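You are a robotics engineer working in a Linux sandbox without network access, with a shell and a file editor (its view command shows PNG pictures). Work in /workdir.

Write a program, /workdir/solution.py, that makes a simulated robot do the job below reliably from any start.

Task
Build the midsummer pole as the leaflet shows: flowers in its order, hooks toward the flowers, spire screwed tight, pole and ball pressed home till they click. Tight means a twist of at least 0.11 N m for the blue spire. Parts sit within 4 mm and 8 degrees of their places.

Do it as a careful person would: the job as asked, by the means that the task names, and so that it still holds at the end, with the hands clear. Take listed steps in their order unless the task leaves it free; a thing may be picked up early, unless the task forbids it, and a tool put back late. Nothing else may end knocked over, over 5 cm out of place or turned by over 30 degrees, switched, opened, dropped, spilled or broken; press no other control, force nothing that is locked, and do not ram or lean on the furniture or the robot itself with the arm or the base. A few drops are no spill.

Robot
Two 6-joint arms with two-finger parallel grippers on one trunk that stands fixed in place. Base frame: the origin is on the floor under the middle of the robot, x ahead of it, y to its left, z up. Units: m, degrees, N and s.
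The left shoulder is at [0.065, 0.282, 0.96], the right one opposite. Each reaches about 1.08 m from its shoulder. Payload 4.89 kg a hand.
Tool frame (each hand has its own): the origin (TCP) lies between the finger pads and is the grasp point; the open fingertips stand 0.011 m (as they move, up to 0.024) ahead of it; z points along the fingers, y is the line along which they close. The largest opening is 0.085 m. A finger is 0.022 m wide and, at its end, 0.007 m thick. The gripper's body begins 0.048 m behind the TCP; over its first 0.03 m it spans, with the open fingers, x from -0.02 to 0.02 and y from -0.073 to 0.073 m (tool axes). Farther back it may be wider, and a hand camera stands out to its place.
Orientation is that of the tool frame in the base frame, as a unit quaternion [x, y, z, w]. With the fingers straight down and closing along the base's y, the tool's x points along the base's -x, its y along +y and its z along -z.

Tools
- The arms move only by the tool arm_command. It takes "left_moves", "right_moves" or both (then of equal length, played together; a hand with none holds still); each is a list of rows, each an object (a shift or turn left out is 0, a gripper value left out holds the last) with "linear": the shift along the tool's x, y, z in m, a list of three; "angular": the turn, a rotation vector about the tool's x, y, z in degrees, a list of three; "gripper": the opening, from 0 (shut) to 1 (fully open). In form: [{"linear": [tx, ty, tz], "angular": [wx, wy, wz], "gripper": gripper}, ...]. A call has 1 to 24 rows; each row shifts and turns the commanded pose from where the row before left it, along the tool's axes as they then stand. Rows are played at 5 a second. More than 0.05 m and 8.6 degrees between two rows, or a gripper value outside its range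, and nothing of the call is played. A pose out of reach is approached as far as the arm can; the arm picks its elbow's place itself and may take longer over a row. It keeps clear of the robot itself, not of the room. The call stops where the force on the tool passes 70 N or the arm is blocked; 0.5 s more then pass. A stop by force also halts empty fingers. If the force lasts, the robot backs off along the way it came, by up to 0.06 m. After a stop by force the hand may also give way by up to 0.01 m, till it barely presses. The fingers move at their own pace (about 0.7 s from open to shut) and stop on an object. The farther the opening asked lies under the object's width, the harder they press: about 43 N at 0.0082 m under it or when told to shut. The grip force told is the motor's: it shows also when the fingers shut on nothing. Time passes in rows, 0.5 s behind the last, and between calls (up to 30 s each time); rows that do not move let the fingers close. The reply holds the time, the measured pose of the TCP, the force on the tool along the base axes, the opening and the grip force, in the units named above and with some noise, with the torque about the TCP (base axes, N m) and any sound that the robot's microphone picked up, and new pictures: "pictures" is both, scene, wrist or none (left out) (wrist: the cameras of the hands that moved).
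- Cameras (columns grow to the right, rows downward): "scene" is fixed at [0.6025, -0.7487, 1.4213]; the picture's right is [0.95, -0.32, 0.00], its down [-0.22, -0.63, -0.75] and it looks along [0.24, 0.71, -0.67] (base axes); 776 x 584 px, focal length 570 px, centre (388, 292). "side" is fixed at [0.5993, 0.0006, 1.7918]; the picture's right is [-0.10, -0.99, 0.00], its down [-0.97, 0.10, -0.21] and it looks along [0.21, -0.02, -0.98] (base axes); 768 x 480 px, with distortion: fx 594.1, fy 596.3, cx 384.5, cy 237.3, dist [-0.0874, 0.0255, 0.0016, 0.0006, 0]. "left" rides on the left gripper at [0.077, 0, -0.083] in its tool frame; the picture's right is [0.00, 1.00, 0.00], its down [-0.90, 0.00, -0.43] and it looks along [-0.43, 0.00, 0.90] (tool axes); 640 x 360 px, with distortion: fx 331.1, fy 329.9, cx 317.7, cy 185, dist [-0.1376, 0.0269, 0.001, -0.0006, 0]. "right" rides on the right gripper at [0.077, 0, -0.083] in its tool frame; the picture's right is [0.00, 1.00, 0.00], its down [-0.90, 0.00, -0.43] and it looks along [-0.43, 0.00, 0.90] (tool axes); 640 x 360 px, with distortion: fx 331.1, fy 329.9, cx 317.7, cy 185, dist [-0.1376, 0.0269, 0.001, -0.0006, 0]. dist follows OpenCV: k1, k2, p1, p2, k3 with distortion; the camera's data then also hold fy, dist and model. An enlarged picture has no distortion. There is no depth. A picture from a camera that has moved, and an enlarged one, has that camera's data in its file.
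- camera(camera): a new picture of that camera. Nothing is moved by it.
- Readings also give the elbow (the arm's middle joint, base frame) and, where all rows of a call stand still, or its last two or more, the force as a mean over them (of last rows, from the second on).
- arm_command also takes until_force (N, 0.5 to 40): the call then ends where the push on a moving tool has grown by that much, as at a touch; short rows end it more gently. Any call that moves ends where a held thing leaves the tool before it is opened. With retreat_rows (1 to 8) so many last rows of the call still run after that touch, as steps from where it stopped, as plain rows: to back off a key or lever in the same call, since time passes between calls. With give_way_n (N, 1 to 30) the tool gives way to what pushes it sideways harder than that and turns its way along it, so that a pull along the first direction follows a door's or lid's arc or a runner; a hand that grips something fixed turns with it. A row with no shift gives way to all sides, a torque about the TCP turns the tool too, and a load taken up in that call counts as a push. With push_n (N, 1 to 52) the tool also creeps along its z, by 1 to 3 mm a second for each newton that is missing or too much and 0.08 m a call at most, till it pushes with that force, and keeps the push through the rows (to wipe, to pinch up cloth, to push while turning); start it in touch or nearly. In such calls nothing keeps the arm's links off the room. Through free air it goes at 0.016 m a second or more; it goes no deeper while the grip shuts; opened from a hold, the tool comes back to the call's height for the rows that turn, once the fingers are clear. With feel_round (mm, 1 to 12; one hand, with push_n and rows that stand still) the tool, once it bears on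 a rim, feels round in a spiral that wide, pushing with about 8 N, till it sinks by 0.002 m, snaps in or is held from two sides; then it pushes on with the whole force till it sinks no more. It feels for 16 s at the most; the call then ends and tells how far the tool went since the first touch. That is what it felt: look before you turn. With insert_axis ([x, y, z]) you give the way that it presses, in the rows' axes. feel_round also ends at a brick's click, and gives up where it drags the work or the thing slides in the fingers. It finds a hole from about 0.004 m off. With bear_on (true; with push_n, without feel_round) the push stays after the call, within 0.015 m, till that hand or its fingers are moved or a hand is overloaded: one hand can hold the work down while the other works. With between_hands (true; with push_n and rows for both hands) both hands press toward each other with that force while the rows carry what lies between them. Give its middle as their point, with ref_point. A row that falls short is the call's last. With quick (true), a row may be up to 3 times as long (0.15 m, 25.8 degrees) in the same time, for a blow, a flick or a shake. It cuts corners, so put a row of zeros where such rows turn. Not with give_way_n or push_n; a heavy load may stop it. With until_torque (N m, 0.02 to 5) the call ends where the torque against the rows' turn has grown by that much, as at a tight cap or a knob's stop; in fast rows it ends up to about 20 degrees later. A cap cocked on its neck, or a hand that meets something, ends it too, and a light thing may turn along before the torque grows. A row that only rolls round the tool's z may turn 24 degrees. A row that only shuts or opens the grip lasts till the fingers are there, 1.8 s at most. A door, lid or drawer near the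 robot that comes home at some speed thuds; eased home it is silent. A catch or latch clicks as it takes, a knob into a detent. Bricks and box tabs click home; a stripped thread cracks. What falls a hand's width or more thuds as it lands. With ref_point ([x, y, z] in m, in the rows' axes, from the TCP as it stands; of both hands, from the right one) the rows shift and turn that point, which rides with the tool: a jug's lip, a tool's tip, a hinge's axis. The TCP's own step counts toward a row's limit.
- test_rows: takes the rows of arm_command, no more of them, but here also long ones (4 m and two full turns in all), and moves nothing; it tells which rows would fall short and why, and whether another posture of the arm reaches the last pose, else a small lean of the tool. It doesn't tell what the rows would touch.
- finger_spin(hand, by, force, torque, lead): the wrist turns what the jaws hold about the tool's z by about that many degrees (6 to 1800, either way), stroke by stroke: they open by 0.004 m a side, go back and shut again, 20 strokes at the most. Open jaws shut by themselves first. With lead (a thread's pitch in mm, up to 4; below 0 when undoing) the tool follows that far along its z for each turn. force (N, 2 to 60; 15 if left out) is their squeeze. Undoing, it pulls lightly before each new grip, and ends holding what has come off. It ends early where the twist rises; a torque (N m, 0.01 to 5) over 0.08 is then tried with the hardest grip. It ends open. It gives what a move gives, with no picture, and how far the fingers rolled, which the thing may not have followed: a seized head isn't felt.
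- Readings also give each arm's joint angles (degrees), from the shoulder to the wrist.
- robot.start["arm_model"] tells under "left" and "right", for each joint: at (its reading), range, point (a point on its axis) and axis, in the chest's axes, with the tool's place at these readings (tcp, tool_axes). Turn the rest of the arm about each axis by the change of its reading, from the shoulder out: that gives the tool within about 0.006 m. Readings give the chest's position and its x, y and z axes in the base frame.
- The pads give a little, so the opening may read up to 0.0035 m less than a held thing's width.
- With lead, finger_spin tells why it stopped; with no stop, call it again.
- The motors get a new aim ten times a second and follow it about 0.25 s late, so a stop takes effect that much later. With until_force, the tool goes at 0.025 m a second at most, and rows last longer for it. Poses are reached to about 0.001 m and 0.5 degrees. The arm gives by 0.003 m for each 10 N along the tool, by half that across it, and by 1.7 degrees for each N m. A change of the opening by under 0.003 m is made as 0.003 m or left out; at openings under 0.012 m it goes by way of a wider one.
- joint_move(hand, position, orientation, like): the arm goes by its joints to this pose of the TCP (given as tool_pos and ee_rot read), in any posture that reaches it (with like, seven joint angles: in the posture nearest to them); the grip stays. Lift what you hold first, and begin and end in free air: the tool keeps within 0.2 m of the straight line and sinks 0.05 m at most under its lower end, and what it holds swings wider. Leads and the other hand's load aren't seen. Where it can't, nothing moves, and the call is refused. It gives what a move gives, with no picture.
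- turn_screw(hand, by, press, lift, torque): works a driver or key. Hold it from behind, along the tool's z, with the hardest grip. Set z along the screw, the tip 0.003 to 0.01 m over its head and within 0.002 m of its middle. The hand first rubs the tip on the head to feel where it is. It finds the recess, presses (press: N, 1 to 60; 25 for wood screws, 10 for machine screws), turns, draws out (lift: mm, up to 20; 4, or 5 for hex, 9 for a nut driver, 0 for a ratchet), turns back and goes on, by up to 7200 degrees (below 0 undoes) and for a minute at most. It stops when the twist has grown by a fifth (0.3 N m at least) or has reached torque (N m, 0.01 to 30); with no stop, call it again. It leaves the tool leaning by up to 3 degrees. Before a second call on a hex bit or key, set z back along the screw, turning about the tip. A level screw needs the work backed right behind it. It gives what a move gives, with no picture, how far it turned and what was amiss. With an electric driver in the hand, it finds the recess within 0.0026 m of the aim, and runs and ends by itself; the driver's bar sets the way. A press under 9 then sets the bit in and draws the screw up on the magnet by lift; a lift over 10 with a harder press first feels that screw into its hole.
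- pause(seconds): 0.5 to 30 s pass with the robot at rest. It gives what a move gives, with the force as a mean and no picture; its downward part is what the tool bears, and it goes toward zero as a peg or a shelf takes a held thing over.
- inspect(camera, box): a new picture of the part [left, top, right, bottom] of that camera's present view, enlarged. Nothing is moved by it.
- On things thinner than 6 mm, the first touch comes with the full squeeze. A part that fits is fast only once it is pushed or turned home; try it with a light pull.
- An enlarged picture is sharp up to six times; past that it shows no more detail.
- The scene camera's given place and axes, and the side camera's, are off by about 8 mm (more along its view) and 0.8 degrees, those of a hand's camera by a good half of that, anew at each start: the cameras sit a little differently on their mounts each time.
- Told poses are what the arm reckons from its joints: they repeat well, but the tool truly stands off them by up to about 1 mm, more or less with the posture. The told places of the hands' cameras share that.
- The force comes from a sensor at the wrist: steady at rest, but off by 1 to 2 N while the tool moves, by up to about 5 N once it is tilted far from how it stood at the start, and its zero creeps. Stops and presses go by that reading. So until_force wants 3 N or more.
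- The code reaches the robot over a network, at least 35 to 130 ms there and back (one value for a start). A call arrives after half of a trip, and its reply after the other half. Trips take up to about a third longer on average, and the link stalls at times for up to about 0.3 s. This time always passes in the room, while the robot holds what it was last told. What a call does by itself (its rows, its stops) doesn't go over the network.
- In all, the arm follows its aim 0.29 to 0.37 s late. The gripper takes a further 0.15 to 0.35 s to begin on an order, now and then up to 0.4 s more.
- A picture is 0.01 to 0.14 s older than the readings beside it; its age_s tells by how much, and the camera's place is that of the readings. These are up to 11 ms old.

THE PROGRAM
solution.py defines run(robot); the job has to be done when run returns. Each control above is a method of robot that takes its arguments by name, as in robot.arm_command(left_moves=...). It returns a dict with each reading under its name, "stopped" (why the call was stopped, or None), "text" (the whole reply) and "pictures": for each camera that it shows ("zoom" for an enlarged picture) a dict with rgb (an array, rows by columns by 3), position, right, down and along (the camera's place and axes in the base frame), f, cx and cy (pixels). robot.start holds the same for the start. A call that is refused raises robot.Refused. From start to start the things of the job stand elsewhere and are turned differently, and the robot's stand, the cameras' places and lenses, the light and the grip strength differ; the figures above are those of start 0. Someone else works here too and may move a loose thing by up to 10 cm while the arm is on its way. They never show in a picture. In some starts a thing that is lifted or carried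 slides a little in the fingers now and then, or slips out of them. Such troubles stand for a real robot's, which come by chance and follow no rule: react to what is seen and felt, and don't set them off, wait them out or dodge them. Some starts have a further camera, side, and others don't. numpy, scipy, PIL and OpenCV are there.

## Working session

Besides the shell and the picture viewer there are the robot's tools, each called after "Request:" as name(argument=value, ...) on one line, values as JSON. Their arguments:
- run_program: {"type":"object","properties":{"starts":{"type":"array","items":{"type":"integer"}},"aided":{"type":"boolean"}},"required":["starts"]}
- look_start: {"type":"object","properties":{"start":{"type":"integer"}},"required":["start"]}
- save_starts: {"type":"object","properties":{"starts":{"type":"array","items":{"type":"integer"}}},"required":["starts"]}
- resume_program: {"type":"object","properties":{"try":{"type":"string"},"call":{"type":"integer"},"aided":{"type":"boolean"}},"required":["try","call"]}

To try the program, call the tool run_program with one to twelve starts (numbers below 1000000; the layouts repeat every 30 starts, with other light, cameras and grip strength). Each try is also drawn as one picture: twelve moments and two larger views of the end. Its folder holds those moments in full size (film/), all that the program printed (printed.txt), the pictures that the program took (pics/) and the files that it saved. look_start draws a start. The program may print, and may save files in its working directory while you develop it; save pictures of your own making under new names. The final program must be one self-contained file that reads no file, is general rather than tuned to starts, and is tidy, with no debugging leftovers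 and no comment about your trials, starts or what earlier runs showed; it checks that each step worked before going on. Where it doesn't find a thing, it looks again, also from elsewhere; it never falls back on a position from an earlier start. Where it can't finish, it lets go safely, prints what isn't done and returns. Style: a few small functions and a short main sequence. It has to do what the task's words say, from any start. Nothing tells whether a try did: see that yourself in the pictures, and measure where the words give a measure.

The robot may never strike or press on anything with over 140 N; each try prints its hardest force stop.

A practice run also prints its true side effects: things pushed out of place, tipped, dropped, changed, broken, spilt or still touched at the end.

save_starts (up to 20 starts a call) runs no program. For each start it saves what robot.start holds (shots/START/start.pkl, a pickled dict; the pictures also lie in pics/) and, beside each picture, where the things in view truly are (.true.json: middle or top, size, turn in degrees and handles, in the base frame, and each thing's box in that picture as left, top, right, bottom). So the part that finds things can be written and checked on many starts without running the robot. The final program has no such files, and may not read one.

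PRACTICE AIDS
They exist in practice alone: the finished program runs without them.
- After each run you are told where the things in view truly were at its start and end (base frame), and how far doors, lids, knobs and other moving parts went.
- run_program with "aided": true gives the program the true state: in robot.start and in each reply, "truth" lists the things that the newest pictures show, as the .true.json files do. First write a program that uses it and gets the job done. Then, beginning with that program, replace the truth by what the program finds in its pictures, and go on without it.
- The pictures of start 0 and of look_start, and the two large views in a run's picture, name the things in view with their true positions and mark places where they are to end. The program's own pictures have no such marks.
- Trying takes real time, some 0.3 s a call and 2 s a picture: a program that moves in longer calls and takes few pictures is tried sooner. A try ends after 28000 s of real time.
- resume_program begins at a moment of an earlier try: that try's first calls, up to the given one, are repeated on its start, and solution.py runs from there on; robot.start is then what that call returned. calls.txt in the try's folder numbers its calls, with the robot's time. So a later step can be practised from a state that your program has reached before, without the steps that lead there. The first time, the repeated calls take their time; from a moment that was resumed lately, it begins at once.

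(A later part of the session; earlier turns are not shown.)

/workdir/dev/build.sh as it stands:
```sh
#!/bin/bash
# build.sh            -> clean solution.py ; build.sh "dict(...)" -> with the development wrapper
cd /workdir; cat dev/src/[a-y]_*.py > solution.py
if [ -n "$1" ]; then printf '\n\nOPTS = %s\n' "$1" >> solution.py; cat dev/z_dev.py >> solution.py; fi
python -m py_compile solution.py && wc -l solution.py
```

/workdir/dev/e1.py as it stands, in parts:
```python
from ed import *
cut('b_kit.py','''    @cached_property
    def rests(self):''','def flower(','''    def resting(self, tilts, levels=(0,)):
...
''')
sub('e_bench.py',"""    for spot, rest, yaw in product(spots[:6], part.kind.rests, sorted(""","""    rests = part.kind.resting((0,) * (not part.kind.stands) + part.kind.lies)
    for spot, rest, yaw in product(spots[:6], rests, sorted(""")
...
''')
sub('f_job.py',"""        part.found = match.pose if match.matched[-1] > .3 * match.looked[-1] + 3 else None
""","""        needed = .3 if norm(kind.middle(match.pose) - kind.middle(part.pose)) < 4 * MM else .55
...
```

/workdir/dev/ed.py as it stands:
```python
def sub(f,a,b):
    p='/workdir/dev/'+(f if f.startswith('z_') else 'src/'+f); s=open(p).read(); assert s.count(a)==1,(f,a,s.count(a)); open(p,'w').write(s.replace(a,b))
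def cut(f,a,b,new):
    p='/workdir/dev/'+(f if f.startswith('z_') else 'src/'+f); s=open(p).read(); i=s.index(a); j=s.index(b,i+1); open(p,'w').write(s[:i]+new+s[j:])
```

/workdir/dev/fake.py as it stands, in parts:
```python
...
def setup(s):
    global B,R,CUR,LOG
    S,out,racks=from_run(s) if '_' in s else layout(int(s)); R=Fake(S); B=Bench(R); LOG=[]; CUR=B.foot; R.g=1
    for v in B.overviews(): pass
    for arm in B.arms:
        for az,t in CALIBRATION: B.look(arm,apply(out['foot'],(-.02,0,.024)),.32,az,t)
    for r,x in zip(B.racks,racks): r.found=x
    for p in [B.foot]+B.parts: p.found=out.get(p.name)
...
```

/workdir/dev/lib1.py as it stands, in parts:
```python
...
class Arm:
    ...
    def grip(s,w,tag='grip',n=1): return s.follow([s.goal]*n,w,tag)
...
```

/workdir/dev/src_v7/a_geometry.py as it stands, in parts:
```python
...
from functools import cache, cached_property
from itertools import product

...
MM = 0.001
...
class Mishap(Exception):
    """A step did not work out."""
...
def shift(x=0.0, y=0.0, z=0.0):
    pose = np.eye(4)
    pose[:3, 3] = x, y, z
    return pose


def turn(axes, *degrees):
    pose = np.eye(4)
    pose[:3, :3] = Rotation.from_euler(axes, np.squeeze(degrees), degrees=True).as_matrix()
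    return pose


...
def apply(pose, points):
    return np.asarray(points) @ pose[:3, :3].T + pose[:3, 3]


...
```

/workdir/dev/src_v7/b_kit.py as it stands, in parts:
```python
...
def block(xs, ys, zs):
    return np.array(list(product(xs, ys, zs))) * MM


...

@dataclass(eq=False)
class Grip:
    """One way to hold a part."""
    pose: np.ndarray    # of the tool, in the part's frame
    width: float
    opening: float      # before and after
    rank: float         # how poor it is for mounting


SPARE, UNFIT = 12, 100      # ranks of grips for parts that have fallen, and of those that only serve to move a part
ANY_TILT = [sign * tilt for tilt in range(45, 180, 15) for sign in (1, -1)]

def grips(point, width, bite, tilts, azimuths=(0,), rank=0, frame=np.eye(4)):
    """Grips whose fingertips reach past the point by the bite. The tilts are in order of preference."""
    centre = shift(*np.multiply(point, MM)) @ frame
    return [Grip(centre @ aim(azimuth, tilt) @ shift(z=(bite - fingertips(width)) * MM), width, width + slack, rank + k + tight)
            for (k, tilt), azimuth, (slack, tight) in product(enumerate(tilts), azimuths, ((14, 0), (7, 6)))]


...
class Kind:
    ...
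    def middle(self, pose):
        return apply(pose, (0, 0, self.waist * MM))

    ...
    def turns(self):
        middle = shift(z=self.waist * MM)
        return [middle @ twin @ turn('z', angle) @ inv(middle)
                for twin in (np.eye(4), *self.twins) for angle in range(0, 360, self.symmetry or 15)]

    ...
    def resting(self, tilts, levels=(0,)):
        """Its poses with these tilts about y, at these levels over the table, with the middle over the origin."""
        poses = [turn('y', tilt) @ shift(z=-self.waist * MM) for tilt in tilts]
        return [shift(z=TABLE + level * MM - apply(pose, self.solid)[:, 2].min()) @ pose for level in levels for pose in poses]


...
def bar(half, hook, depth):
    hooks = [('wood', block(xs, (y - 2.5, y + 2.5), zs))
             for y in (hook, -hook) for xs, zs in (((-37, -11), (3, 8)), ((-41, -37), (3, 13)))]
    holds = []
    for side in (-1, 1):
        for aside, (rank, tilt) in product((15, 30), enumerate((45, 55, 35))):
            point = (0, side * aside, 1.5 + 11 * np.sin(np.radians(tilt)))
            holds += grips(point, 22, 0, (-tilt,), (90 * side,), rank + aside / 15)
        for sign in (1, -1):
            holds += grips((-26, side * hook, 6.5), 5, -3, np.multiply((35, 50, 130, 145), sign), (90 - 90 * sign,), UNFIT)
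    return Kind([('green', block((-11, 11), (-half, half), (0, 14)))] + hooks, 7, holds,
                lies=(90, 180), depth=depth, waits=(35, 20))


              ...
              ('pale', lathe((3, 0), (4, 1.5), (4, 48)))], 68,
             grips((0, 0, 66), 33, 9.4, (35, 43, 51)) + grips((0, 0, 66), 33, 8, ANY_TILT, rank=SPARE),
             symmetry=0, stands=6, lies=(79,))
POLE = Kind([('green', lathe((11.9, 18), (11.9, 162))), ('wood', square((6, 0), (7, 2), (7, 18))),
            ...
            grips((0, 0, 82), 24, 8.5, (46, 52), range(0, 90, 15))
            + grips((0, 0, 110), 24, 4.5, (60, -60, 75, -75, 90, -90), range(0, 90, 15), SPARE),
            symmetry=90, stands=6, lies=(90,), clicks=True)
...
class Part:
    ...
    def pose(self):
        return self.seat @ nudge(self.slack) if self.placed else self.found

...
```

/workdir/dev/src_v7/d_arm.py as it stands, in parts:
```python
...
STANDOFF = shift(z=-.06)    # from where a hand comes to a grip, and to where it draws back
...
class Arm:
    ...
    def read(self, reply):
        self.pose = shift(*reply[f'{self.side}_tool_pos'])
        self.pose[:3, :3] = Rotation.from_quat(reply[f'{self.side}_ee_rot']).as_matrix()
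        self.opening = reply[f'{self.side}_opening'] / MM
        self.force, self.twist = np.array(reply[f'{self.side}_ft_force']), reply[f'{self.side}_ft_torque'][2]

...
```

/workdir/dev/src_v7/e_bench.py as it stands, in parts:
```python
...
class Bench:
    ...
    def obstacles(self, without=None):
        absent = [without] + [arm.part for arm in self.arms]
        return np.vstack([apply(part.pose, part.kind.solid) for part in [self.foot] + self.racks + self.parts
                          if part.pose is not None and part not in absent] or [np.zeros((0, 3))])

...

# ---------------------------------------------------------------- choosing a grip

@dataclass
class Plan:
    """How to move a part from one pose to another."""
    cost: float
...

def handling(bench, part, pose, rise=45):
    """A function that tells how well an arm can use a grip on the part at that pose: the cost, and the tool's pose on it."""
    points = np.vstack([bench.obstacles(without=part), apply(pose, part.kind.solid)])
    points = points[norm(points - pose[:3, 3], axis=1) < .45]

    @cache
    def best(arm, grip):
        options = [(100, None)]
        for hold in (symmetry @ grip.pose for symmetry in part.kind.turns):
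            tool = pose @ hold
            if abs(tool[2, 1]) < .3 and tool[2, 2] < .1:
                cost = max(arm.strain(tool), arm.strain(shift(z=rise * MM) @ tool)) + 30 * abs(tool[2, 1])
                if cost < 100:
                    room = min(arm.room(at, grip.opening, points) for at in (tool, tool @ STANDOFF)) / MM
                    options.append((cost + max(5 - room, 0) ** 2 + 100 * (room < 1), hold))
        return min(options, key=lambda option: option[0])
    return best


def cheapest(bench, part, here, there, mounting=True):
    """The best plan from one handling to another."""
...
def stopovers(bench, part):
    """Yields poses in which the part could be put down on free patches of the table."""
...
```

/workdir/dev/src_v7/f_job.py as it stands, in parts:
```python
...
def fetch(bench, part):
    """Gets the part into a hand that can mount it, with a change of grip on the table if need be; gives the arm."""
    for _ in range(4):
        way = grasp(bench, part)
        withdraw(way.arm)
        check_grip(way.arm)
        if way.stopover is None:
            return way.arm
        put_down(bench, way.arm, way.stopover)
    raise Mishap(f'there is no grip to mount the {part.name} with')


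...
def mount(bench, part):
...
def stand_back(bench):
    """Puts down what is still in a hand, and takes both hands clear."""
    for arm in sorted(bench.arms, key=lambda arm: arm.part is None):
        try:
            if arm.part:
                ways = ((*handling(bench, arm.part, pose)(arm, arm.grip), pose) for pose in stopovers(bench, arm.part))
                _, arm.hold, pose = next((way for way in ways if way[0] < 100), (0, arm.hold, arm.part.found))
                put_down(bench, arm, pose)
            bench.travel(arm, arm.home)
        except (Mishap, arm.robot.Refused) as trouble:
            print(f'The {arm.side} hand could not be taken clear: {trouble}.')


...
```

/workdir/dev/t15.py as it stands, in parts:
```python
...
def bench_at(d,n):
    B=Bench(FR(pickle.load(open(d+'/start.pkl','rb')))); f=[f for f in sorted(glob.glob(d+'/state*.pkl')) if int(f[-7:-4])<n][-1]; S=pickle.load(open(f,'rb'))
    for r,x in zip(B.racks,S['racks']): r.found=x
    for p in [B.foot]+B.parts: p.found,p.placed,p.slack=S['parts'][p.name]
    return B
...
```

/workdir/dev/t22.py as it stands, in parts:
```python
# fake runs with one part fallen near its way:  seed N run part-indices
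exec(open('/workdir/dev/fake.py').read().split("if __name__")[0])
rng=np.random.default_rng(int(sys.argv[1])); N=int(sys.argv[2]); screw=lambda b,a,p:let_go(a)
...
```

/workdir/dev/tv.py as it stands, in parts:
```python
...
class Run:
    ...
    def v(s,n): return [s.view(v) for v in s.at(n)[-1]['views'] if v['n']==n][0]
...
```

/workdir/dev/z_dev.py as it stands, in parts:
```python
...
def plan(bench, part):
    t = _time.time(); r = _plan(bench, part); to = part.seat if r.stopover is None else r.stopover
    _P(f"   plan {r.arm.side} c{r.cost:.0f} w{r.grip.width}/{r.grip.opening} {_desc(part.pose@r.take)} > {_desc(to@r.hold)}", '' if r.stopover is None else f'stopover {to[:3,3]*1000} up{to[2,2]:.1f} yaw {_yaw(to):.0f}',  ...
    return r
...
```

View /workdir/runs/031_start34/v254_scene.jpeg

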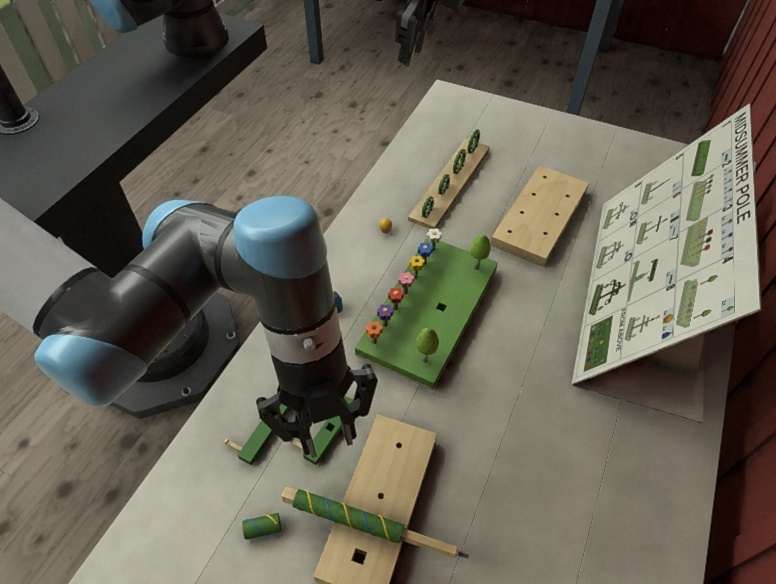

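```bash
cd /workdir/dev; export OMP_NUM_THREADS=1; cat > t27.py <<'E'
exec(open('/workdir/dev/t15.py').read().split("if __name__")[0])
d='/workdir/runs/'+sys.argv[1]; B=bench_at(d,999); part=[p for p in B.parts if p.name==sys.argv[2]][0]; K=part.kind
print(K.middle(part.pose),part.pose[:3,2])
here=handling(B,part,part.pose); n=0
for g in K.grips:
    for a in B.arms:
        c,h=here(a,g)
        if c<100: n+=1; T=part.pose@h; print(a.side,g.rank,g.width,g.opening,'%.1f'%c,T[:3,3],T[:3,2]) if n<8 else 0
print(n,len(list(stopovers(B,part))))
E
python t27.py 031_start34 pole; python t27.py 031_start38 "right birch"
(python t22.py 1 24 031_start42 11 12 > /tmp/a.txt 2>&1 & python t22.py 2 16 031_start46 10 9 7 > /tmp/b.txt 2>&1; wait); cat /tmp/a.txt /tmp/b.txt
```

```text
[ 0.9  -0.42  0.77] [0.99 0.11 0.  ]
right 16 24 38 11.2 [ 0.91 -0.41  0.79] [ 0.02 -0.15 -0.99]
right 22 24 31 9.7 [ 0.91 -0.41  0.79] [ 0.02 -0.15 -0.99]
right 16 24 38 5.1 [ 0.92 -0.42  0.79] [-0.01  0.11 -0.99]
right 22 24 31 7.4 [ 0.92 -0.42  0.79] [-0.01  0.11 -0.99]
4 0
[ 0.92 -0.15  0.81] [ 0. -0.  1.]
right 0 33 47 1.4 [ 0.92 -0.16  0.82] [ 0.07  0.57 -0.82]
right 6 33 40 4.6 [ 0.92 -0.16  0.82] [ 0.07  0.57 -0.82]
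right 1 33 47 1.1 [ 0.92 -0.16  0.82] [ 0.26  0.63 -0.73]
right 7 33 40 2.6 [ 0.92 -0.16  0.82] [ 0.26  0.63 -0.73]
right 2 33 47 0.7 [ 0.91 -0.16  0.82] [ 0.47  0.62 -0.63]
right 8 33 40 1.7 [ 0.91 -0.16  0.82] [ 0.47  0.62 -0.63]
right 12 33 47 1.0 [ 0.91 -0.16  0.82] [ 0.27  0.65 -0.71]
14 72
sleeve
   ok [1, 1, 1, 1, 1, 1, 1, 1, 1, 1, 1, 1, 1, 1, 1, 1, 1, 1, 1, 1, 1] cpu 1
   [939. -87. 778.] ax[-0.1 -1.   0. ] gap 13: no room 0
   [ 924. -128.  788.] ax[0. 0. 1.] gap 2: no room 0
   [924. -86. 777.] ax[1.  0.1 0. ] gap 18: no room 0
short bar
   ok [2, 3, 2, 2, 3, 2, 3, 1, 2, 4, 3, 1, 2, 2] cpu 3
   [ 914. -284.  747.] ax[ 0.  0. -1.] gap 35: no room 0
   [ 926. -249.  747.] ax[ 0. -0. -1.] gap 22: no room 0
   [ 925. -305.  747.] ax[ 0.  0. -1.] gap 32: no room 0
   {'reach right short bar'}
   [ 912. -146.  776.] ax[ 0.8 -0.6  0. ] gap 14: no room 0
   [ 933. -263.  747.] ax[ 0. -0. -1.] gap 19: no room 0
   {'reach right short bar'}
   {'reach right short bar'}
   [ 944. -323.  751.] ax[0.7 0.7 0. ] gap 25: no grip 4
   [ 965. -140.  776.] ax[0.9 0.5 0. ] gap 15: no room 0
   [ 908. -254.  747.] ax[0. 0. 1.] gap 20: no room 0
   [ 911. -320.  747.] ax[-0. -0. -1.] gap 47: no grip 4
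   [ 891. -263.  747.] ax[0. 0. 1.] gap 28: no room 0
long bar
   ok [1, 2, 1, 2, 3, 2, 2, 2, 3, 2, 1, 2, 2, 3, 3, 1] cpu 1
   {'reach right long bar'}
   {'reach right long bar'}
   {'roll left long bar', 'arms left long bar'}
   {'arms left long bar', 'arms right long bar'}
pole
   ok [1, 1, 2, 1, 1, 1, 1, 1, 1, 1, 1, 1] cpu 1
   [ 892. -115.  777.] ax[0.3 1.  0. ] gap 11: no room 0
   {'arms right pole'}
   [ 981. -306.  777.] ax[ 0.9 -0.4  0. ] gap 94: no room 0
   [925. -45. 777.] ax[ 0.3 -1.   0. ] gap 9: no room 0
   [860. -94. 777.] ax[-0.3 -0.9  0. ] gap 5: no room 0
   {'reach right pole'}
left birch
   ok [2, 2, 1, 1, 1, 1, 1, 1, 2, 1, 1, 1, 1, 1, 2] cpu 1
   [ 940. -218.  757.] ax[1.  0.  0.2] gap 6: no room 0
```

```bash
cd /workdir/dev; export OMP_NUM_THREADS=1; grep "found right birch" ../runs/031_start38/out.txt | head -2; python - <<'E'
from ed import *
cut('e_bench.py',"@dataclass\nclass Plan:","def handling(",'''@dataclass
class Plan:
    """How to move a part from where it is."""
    arm: Arm
    grip: Grip
    take: np.ndarray        # the tool's pose on the part where it is
    hold: np.ndarray        # and where it goes, which may differ by a symmetry of the part
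    stopover: np.ndarray    # where it goes, if that is not its seat


''')
s=open('src/e_bench.py').read(); i=s.index("def handling(")
s=s[:i]+'''def handling(bench, part, pose, ways, rise=45):
    """For each way (an arm and a grip) to hold the part at that pose: what it costs, and the tool's pose on the part."""
    points = np.vstack([bench.obstacles(without=part), apply(pose, part.kind.solid)])
    points = points[norm(points - pose[:3, 3], axis=1) < .45]

    def best(arm, grip):
        options = [(np.inf, None)]
        for hold in part.kind.turns @ grip.pose:
            tool = pose @ hold
            if abs(tool[2, 1]) < .3 and tool[2, 2] < .1:
                strain = max(arm.strain(tool), arm.strain(shift(z=rise * MM) @ tool))
                room = strain < 100 and min(arm.room(at, grip.opening, points) for at in (tool, tool @ STANDOFF)) / MM
                if room >= 1:
                    options.append((strain + 30 * abs(tool[2, 1]) + max(5 - room, 0) ** 2, hold))
        return min(options, key=lambda option: option[0])

    costs, holds = zip(*(best(*way) for way in ways))
    return np.array(costs), holds


def stopovers(bench, part):
    """Poses in which the part could be put down on the roomiest patches of the table near it."""
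    tree = cKDTree(bench.obstacles(without=part)[:, :2])
    spots = sorted(block(range(690, 850, 50), range(-480, 481, 40), (0,)),
                   key=lambda spot: norm((spot - part.pose[:3, 3])[:2]) - 5 * min(tree.query(spot[:2])[0], .1))
    rests = part.kind.resting((0,) * (not part.kind.stands) + part.kind.lies)

    def free(pose):
        body = apply(pose, part.kind.solid)[:, :2]
        return tree.query(body)[0].min() > .015 and body[:, 0].min() > .63 and np.abs(body[:, 1]).max() < .54

    return [pose for rest, yaw in product(rests, range(0, 360, 30))
            for pose in islice(filter(free, (shift(*spot) @ turn('z', yaw) @ rest for spot in spots)), 3)]


def plan(bench, part):
    """The best plan that takes the part to its seat, or else to the first of the stopovers that lead there."""
    ways = list(product(bench.arms, part.kind.grips))
    ranks = np.array([grip.rank for _, grip in ways])
    first, takes = handling(bench, part, part.pose, ways)
    first -= [10 * part.pose[1, 3] * arm.outward for arm, _ in ways]
    last, holds = handling(bench, part, part.seat, ways, part.kind.depth + 3)
    last += np.where(ranks < UNFIT, ranks, np.inf)
    goals = [(last, holds, None)]
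    if min(first + last) > 40 and (poses := stopovers(bench, part)):
        costs, holds = zip(*(handling(bench, part, pose, ways) for pose in poses))
        onward = last
        for _ in range(REGRIPS):
            through = costs + np.min(costs + onward, 1, keepdims=True) + ranks / 10 + 15
            onward = np.minimum(last, through.min(0))
        goals += zip(through, holds, poses)
    onward, holds, stopover = min(goals, key=lambda goal: min(first + goal[0]))
    if min(first + onward) == np.inf:
        raise Mishap(f'there is no way to take the {part.name}')
    k = np.argmin(first + onward)
    return Plan(*ways[k], takes[k], holds[k], stopover)
'''
s=s.replace("# ---------------------------------------------------------------- choosing a grip\n","# ---------------------------------------------------------------- choosing a grip\n\nREGRIPS = 4     # how often a part may be put down on its way\n\n")
open('src/e_bench.py','w').write(s)
sub('a_geometry.py',"import product","import islice, product")
sub('b_kit.py',"""        return [middle @ twin @ turn('z', angle) @ inv(middle)
                for twin in (np.eye(4), *self.twins) for angle in range(0, 360, self.symmetry or 15)]""",
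"""        return np.array([middle @ twin @ turn('z', angle) @ inv(middle)
                         for twin in (np.eye(4), *self.twins) for angle in range(0, 360, self.symmetry or 15)])""")
sub('b_kit.py',"""        for sign in (1, -1):
            holds += grips((-26""","""        holds += grips((0, 0, 7), 22, 4, (0, 25, 155, 180), (90 * side, -90 * side), UNFIT)[::2] * (side > 0)
        holds += grips((0, 0, 7), 22, 4, (-25, -155), (90 * side,), UNFIT)[::2]
        for sign in (1, -1):
            holds += grips((-26""")
sub('b_kit.py',"grips((0, 0, 66), 33, 8, ANY_TILT, rank=SPARE),","grips((0, 0, 66), 33, 8, ANY_TILT, rank=SPARE)\n             + grips((0, 0, 25), 8, 3, ANY_TILT[:8], rank=UNFIT),")
sub('f_job.py',"    for _ in range(4):\n        way = grasp","    for _ in range(REGRIPS + 2):\n        way = grasp")
sub('f_job.py',"""                ways = ((*handling(bench, arm.part, pose)(arm, arm.grip), pose) for pose in stopovers(bench, arm.part))
                _, arm.hold, pose = next((way for way in ways if way[0] < 100), (0, arm.hold, arm.part.found))
""","""                ways = [(*handling(bench, arm.part, pose, [(arm, arm.grip)]), pose) for pose in stopovers(bench, arm.part)]
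                _, (arm.hold,), pose = min(ways + [([100], [arm.hold], arm.part.found)], key=lambda way: way[0][0])
""")
E
sed -i 's/ c{r.cost:.0f}//' fake.py z_dev.py; python fake.py 029_start37 031_start42 | cut -c1-1200
```

```text
  found right birch [1138.2 -281.   756.2] axis [-1.0, 0.07, -0.03]
029_start37 sim 726 cpu 93 set() white f:l -1/30>-30/30 g11 | blue fl:l -29/30>-60/30 g6 | yellow :l 29/30>-60/30 g6 | pink fl:l -32/30>-60/30 g6 | red flo:l -29/30>-60/30 g6 | purple :l 30/30>-60/30 g6 | orange :l 32/30>-60/30 g6 | left bi:r 0/35>15/35 g14 | right b:r -15/35>15/35 g17 | pole:r 3/46>15/46 g23 | long ba:l -84/45^>-75/45^ g5 | sleeve:r -15/35>15/35 g6 | short b:r 78/45^>120/45^ via [ 0.79 -0.32] yaw30 up1 | short b:l -60/35^>-75/35^ g-1000 | spire:r 15/33>15/33 g4 | ball:r 15/35>15/35 g3 | large l:l -11/42>15/40 g1 | large r:l 7/40>15/40 g1 | small l:l 6/40>15/40 g1 | small r:l 7/40>15/40 g1
031_start42 sim 690 cpu 75 set() white f:l -6/30>-10/30 g11 | blue fl:l -6/30>-70/30 g6 | yellow :l -5/30>-70/30 g6 | pink fl:l -8/30>-70/30 g6 | red flo:l -7/30>-70/30 g6 | purple :l -7/30>-70/30 g6 | orange :l 10/30>-55/30 g3 | left bi:r 0/43>20/43 g17 | right b:r 0/35>5/35 g7 | pole:r 3/46>20/46 g20 | long ba:r 91/55^>95/55^ g5 | sleeve:r -15/35>20/35 g5 | short b:r 87/55^>95/55^ g5 | spire:r 15/33>20/33 g3 | ball:l -15/35>-25/35 g1 | large l:l -18/40>5/40 g1 | large r:l -17/46>5/46 g1 | small l:l -17/40>5/40 g1 | small r:l -17/40>5/40 g1
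```

```bash
cd /workdir/dev; export OMP_NUM_THREADS=1; grep "plan" ../runs/031_start42/out.txt | sed -n '21,34p' | cut -c1-60 | uniq | tr '\n' '|'; python - <<'E'
from ed import *
sub('e_bench.py','''    """How to move a part from where it is."""\n''','''    """How to move a part from where it is."""\n    cost: float\n''')
s=open('src/e_bench.py').read(); i=s.index("def plan(")
s=s[:i]+'''def cheapest(bench, part, limit, poses=()):
    """The best plan with grips ranked below the limit: to the seat, or to the first of some stopovers that lead there."""
    ways = [(arm, grip) for arm in bench.arms for grip in part.kind.grips if grip.rank < limit]
    ranks = np.array([grip.rank for _, grip in ways])
    first, takes = handling(bench, part, part.pose, ways)
    first -= [10 * part.pose[1, 3] * arm.outward for arm, _ in ways]
    last, holds = handling(bench, part, part.seat, ways, part.kind.depth + 3)
    onward = last = last + np.where(ranks < UNFIT, ranks, np.inf)
    goals = [(last, holds, None)]
    if poses:
        costs, holds = zip(*(handling(bench, part, pose, ways) for pose in poses))
        for _ in range(REGRIPS):
            through = costs + np.min(costs + onward, 1, keepdims=True) + ranks % UNFIT / 10 + 15
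            onward = np.minimum(last, through.min(0))
        goals += zip(through, holds, poses)
    onward, holds, stopover = min(goals, key=lambda goal: min(first + goal[0]))
    k = np.argmin(first + onward)
    return Plan(first[k] + onward[k], *ways[k], takes[k], holds[k], stopover)


def plan(bench, part):
    """The plainest plan that is good enough."""
    best = cheapest(bench, part, SPARE)
    if best.cost > SPARE:
        best = cheapest(bench, part, UNFIT)
    if best.cost > 40:
        best = cheapest(bench, part, np.inf, stopovers(bench, part))
    if best.cost == np.inf:
        raise Mishap(f'there is no way to take the {part.name}')
    return best
'''
open('src/e_bench.py','w').write(s)
cut('b_kit.py',"        holds += grips((0, 0, 7), 22, 4, (0, 25","        for sign in (1, -1):","        holds += grips((0, 0, 7), 22, 4, (0, -20, 180, -160, -135), (90 * side,), UNFIT)\n")
E
sed -i 's/{r.arm.side} w{/{r.arm.side} c{r.cost:.0f} w{/' z_dev.py; sed -i 's/{r.arm.side\[0\]} {desc/{r.arm.side[0]} c{r.cost:.0f} {desc/' fake.py;  python fake.py 029_start37 031_start42 | cut -c1-1200
(python t22.py 1 24 031_start42 11 12 > /tmp/a.txt 2>&1 & python t22.py 2 16 031_start46 10 9 7 > /tmp/b.txt 2>&1; wait); cat /tmp/a.txt /tmp/b.txt
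```

```text
   plan right c2 w24/38 3/46 > 20/46  cpu 0.1|   plan right c2 w24/38 4/46 > 5/46  cpu 0.1|   plan right c9 w22/36 91/55^ > 95/55^  cpu 0.1|   plan right c1 w23/37 -15/35 > 20/35  cpu 0.1|   plan right c10 w22/36 87/55^ > 95/55^  cpu 0.0|   plan right c4 w27/41 15/33 > 20/33  cpu 0.2|   plan right c5 w25.4/39.4 30/35 > 18/35  cpu 0.2|   plan left c13 w50.6/57.6 -18/40 > 3/40  cpu 0.2|   plan left c11 w50.6/64.6 -17/40 > 3/40  cpu 0.2|029_start37 sim 719 cpu 54 set() white f:l c-2 -1/30>-30/30 g11 | blue fl:l c-2 -29/30>-60/30 g6 | yellow :l c-3 29/30>-60/30 g6 | pink fl:l c-1 -32/30>-60/30 g6 | red flo:l c-2 -29/30>-60/30 g6 | purple :l c-2 30/30>-60/30 g6 | orange :l c-2 32/30>-60/30 g6 | left bi:r c-3 0/35>15/35 g14 | right b:r c-3 -15/35>15/35 g17 | pole:r c-4 3/46>15/46 g23 | long ba:l c12 -84/45^>-75/45^ g5 | sleeve:r c-4 -15/35>15/35 g6 | short b:r c22 -12/35>30/35 via [ 0.79 -0.32] yaw30 up1 | short b:l c12 -60/35^>-75/35^ g-1000 | spire:r c-1 15/33>15/33 g4 | ball:r c-0 15/35>15/35 g3 | large l:l c7 -11/42>15/40 g1 | large r:l c1 7/40>15/40 g1 | small l:l c5 6/40>15/40 g1 | small r:l c5 7/40>15/40 g1
031_start42 sim 690 cpu 31 set() white f:l c-2 -6/30>-10/30 g11 | blue fl:l c-2 -6/30>-70/30 g6 | yellow :l c-3 -5/30>-70/30 g6 | pink fl:l c-1 -8/30>-70/30 g6 | red flo:l c-2 -7/30>-70/30 g6 | purple :l c-2 -7/30>-70/30 g6 | orange :l c-2 10/30>-55/30 g3 | left bi:r c-1 0/43>20/43 g17 | right b:r c-2 0/35>5/35 g7 | pole:r c-3 3/46>20/46 g20 | long ba:r c4 91/55^>95/55^ g5 | sleeve:r c-4 -15/35>20/35 g5 | short b:r c5 87/55^>95/55^ g5 | spire:r c-1 15/33>20/33 g3 | ball:l c0 -15/35>-25/35 g1 | large l:l c8 -18/40>5/40 g1 | large r:l c0 -17/46>5/46 g1 | small l:l c4 -17/40>5/40 g1 | small r:l c4 -17/40>5/40 g1
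Still running in the background as job /tmp/bash_jobs.1000/9740b3892fe8 (pid 9811).
```

```bash
cat /tmp/a.txt /tmp/b.txt
```

```text
sleeve
   ok [1, 1, 1, 1, 1, 1, 1, 1, 1, 1, 1, 1, 1, 1, 1, 1, 1, 1, 1, 1, 1] cpu 10
   [939. -87. 778.] ax[-0.1 -1.   0. ] gap 13: no way  0
   [ 924. -128.  788.] ax[0. 0. 1.] gap 2: no way  0
   [924. -86. 777.] ax[1.  0.1 0. ] gap 18: no way  0
short bar
   ok [2, 3, 4, 4, 2, 4, 2, 3, 3, 4, 2, 3, 1, 2, 3, 3, 2, 3, 1, 2, 3, 2, 2] cpu 25
   {'reach right short bar'}
   {'reach right short bar'}
   [ 965. -140.  776.] ax[0.9 0.5 0. ] gap 15: no way  0
   {'reach right short bar'}
long bar
   ok [1, 2, 1, 2, 3, 2, 2, 2, 3, 2, 1, 2, 2, 3, 3, 1] cpu 22
   {'reach right long bar'}
pole
   ok [1, 1, 2, 1, 1, 1, 1, 1, 1, 1, 1, 1] cpu 5
   [ 892. -115.  777.] ax[0.3 1.  0. ] gap 11: no way  0
   {'arms right pole'}
   [ 981. -306.  777.] ax[ 0.9 -0.4  0. ] gap 94: no way  0
   [925. -45. 777.] ax[ 0.3 -1.   0. ] gap 9: no way  0
   [860. -94. 777.] ax[-0.3 -0.9  0. ] gap 5: no way  0
   {'reach right pole'}
left birch
   ok [2, 2, 1, 1, 1, 1, 1, 1, 2, 2, 1, 1, 1, 1, 1, 2] cpu 18
```

```bash
cd /workdir/dev; export OMP_NUM_THREADS=1; python - <<'E'
from ed import *
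sub('e_bench.py',"ranks % UNFIT / 10","ranks / 10")
sub('b_kit.py',"(90 - 90 * sign,), UNFIT)","(90 - 90 * sign,), UNFIT + 30)")
sub('b_kit.py',"(60, -60, 75, -75, 90, -90), range(0, 90, 15), SPARE),","ANY_TILT[2:8], range(0, 90, 15), SPARE)\n            + grips((0, 0, 50), 24, 4.5, ANY_TILT[6:10], range(0, 90, 15), UNFIT),")
E
cat > t27.py <<'E'
exec(open('/workdir/dev/fake.py').read().split("if __name__")[0])
setup(sys.argv[1]); k=[p.name for p in B.parts].index(sys.argv[2]); v=np.array(eval(sys.argv[3]),float)
for j,p in enumerate(B.parts): p.placed=j<k
CUR=B.parts[k]; K=CUR.kind; CUR.found=shift(*v[:3]*MM)@turn('ZY',v[3],v[4])@shift(z=-K.waist*MM); t=time.time()
try: mount(B,CUR)
except Mishap as e: print(e)
print(LOG,R.bad,time.time()-t)
E
python t27.py 031_start34 pole "895,-418,775.5,6,90" & python t27.py 031_start38 "left birch" "1138,-281,756.5,176,91"; wait; python fake.py 029_start37 | cut -d'|' -f10-15
```

```text
['pole:r c27 6/0>60/0 via [ 0.64 -0.12] yaw60 up0', 'pole:r c12 -120/30^>-2/60'] set() 24.226832389831543
there is no way to take the left birch
[] set() 24.95156741142273
 pole:r c-4 3/46>15/46 g23 | long ba:l c12 -84/45^>-75/45^ g5 | sleeve:r c-4 -15/35>15/35 g6 | short b:r c23 78/45^>120/45^ via [ 0.79 -0.32] yaw30 up1 | short b:l c12 -60/35^>-75/35^ g-1000 | spire:r c-1 15/33>15/33 g4 
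```

```bash
cd /workdir; cp -r dev/src dev/src_v8; dev/build.sh "dict(go_on=1,drop={34:{'pole':[.2,50]},33:{'sleeve':.45,'short bar':.35},39:{'long bar':.4,'large left':.5},41:{'short bar':.5,'right birch':.4},44:{'sleeve':.6,'spire':.2},48:{'long bar':.25,'short bar':.2,'small right':.5},49:{'pole':.3,'ball':.05},30:{'sleeve':.3,'short bar':.6}})"
```

```text
1357 solution.py
```

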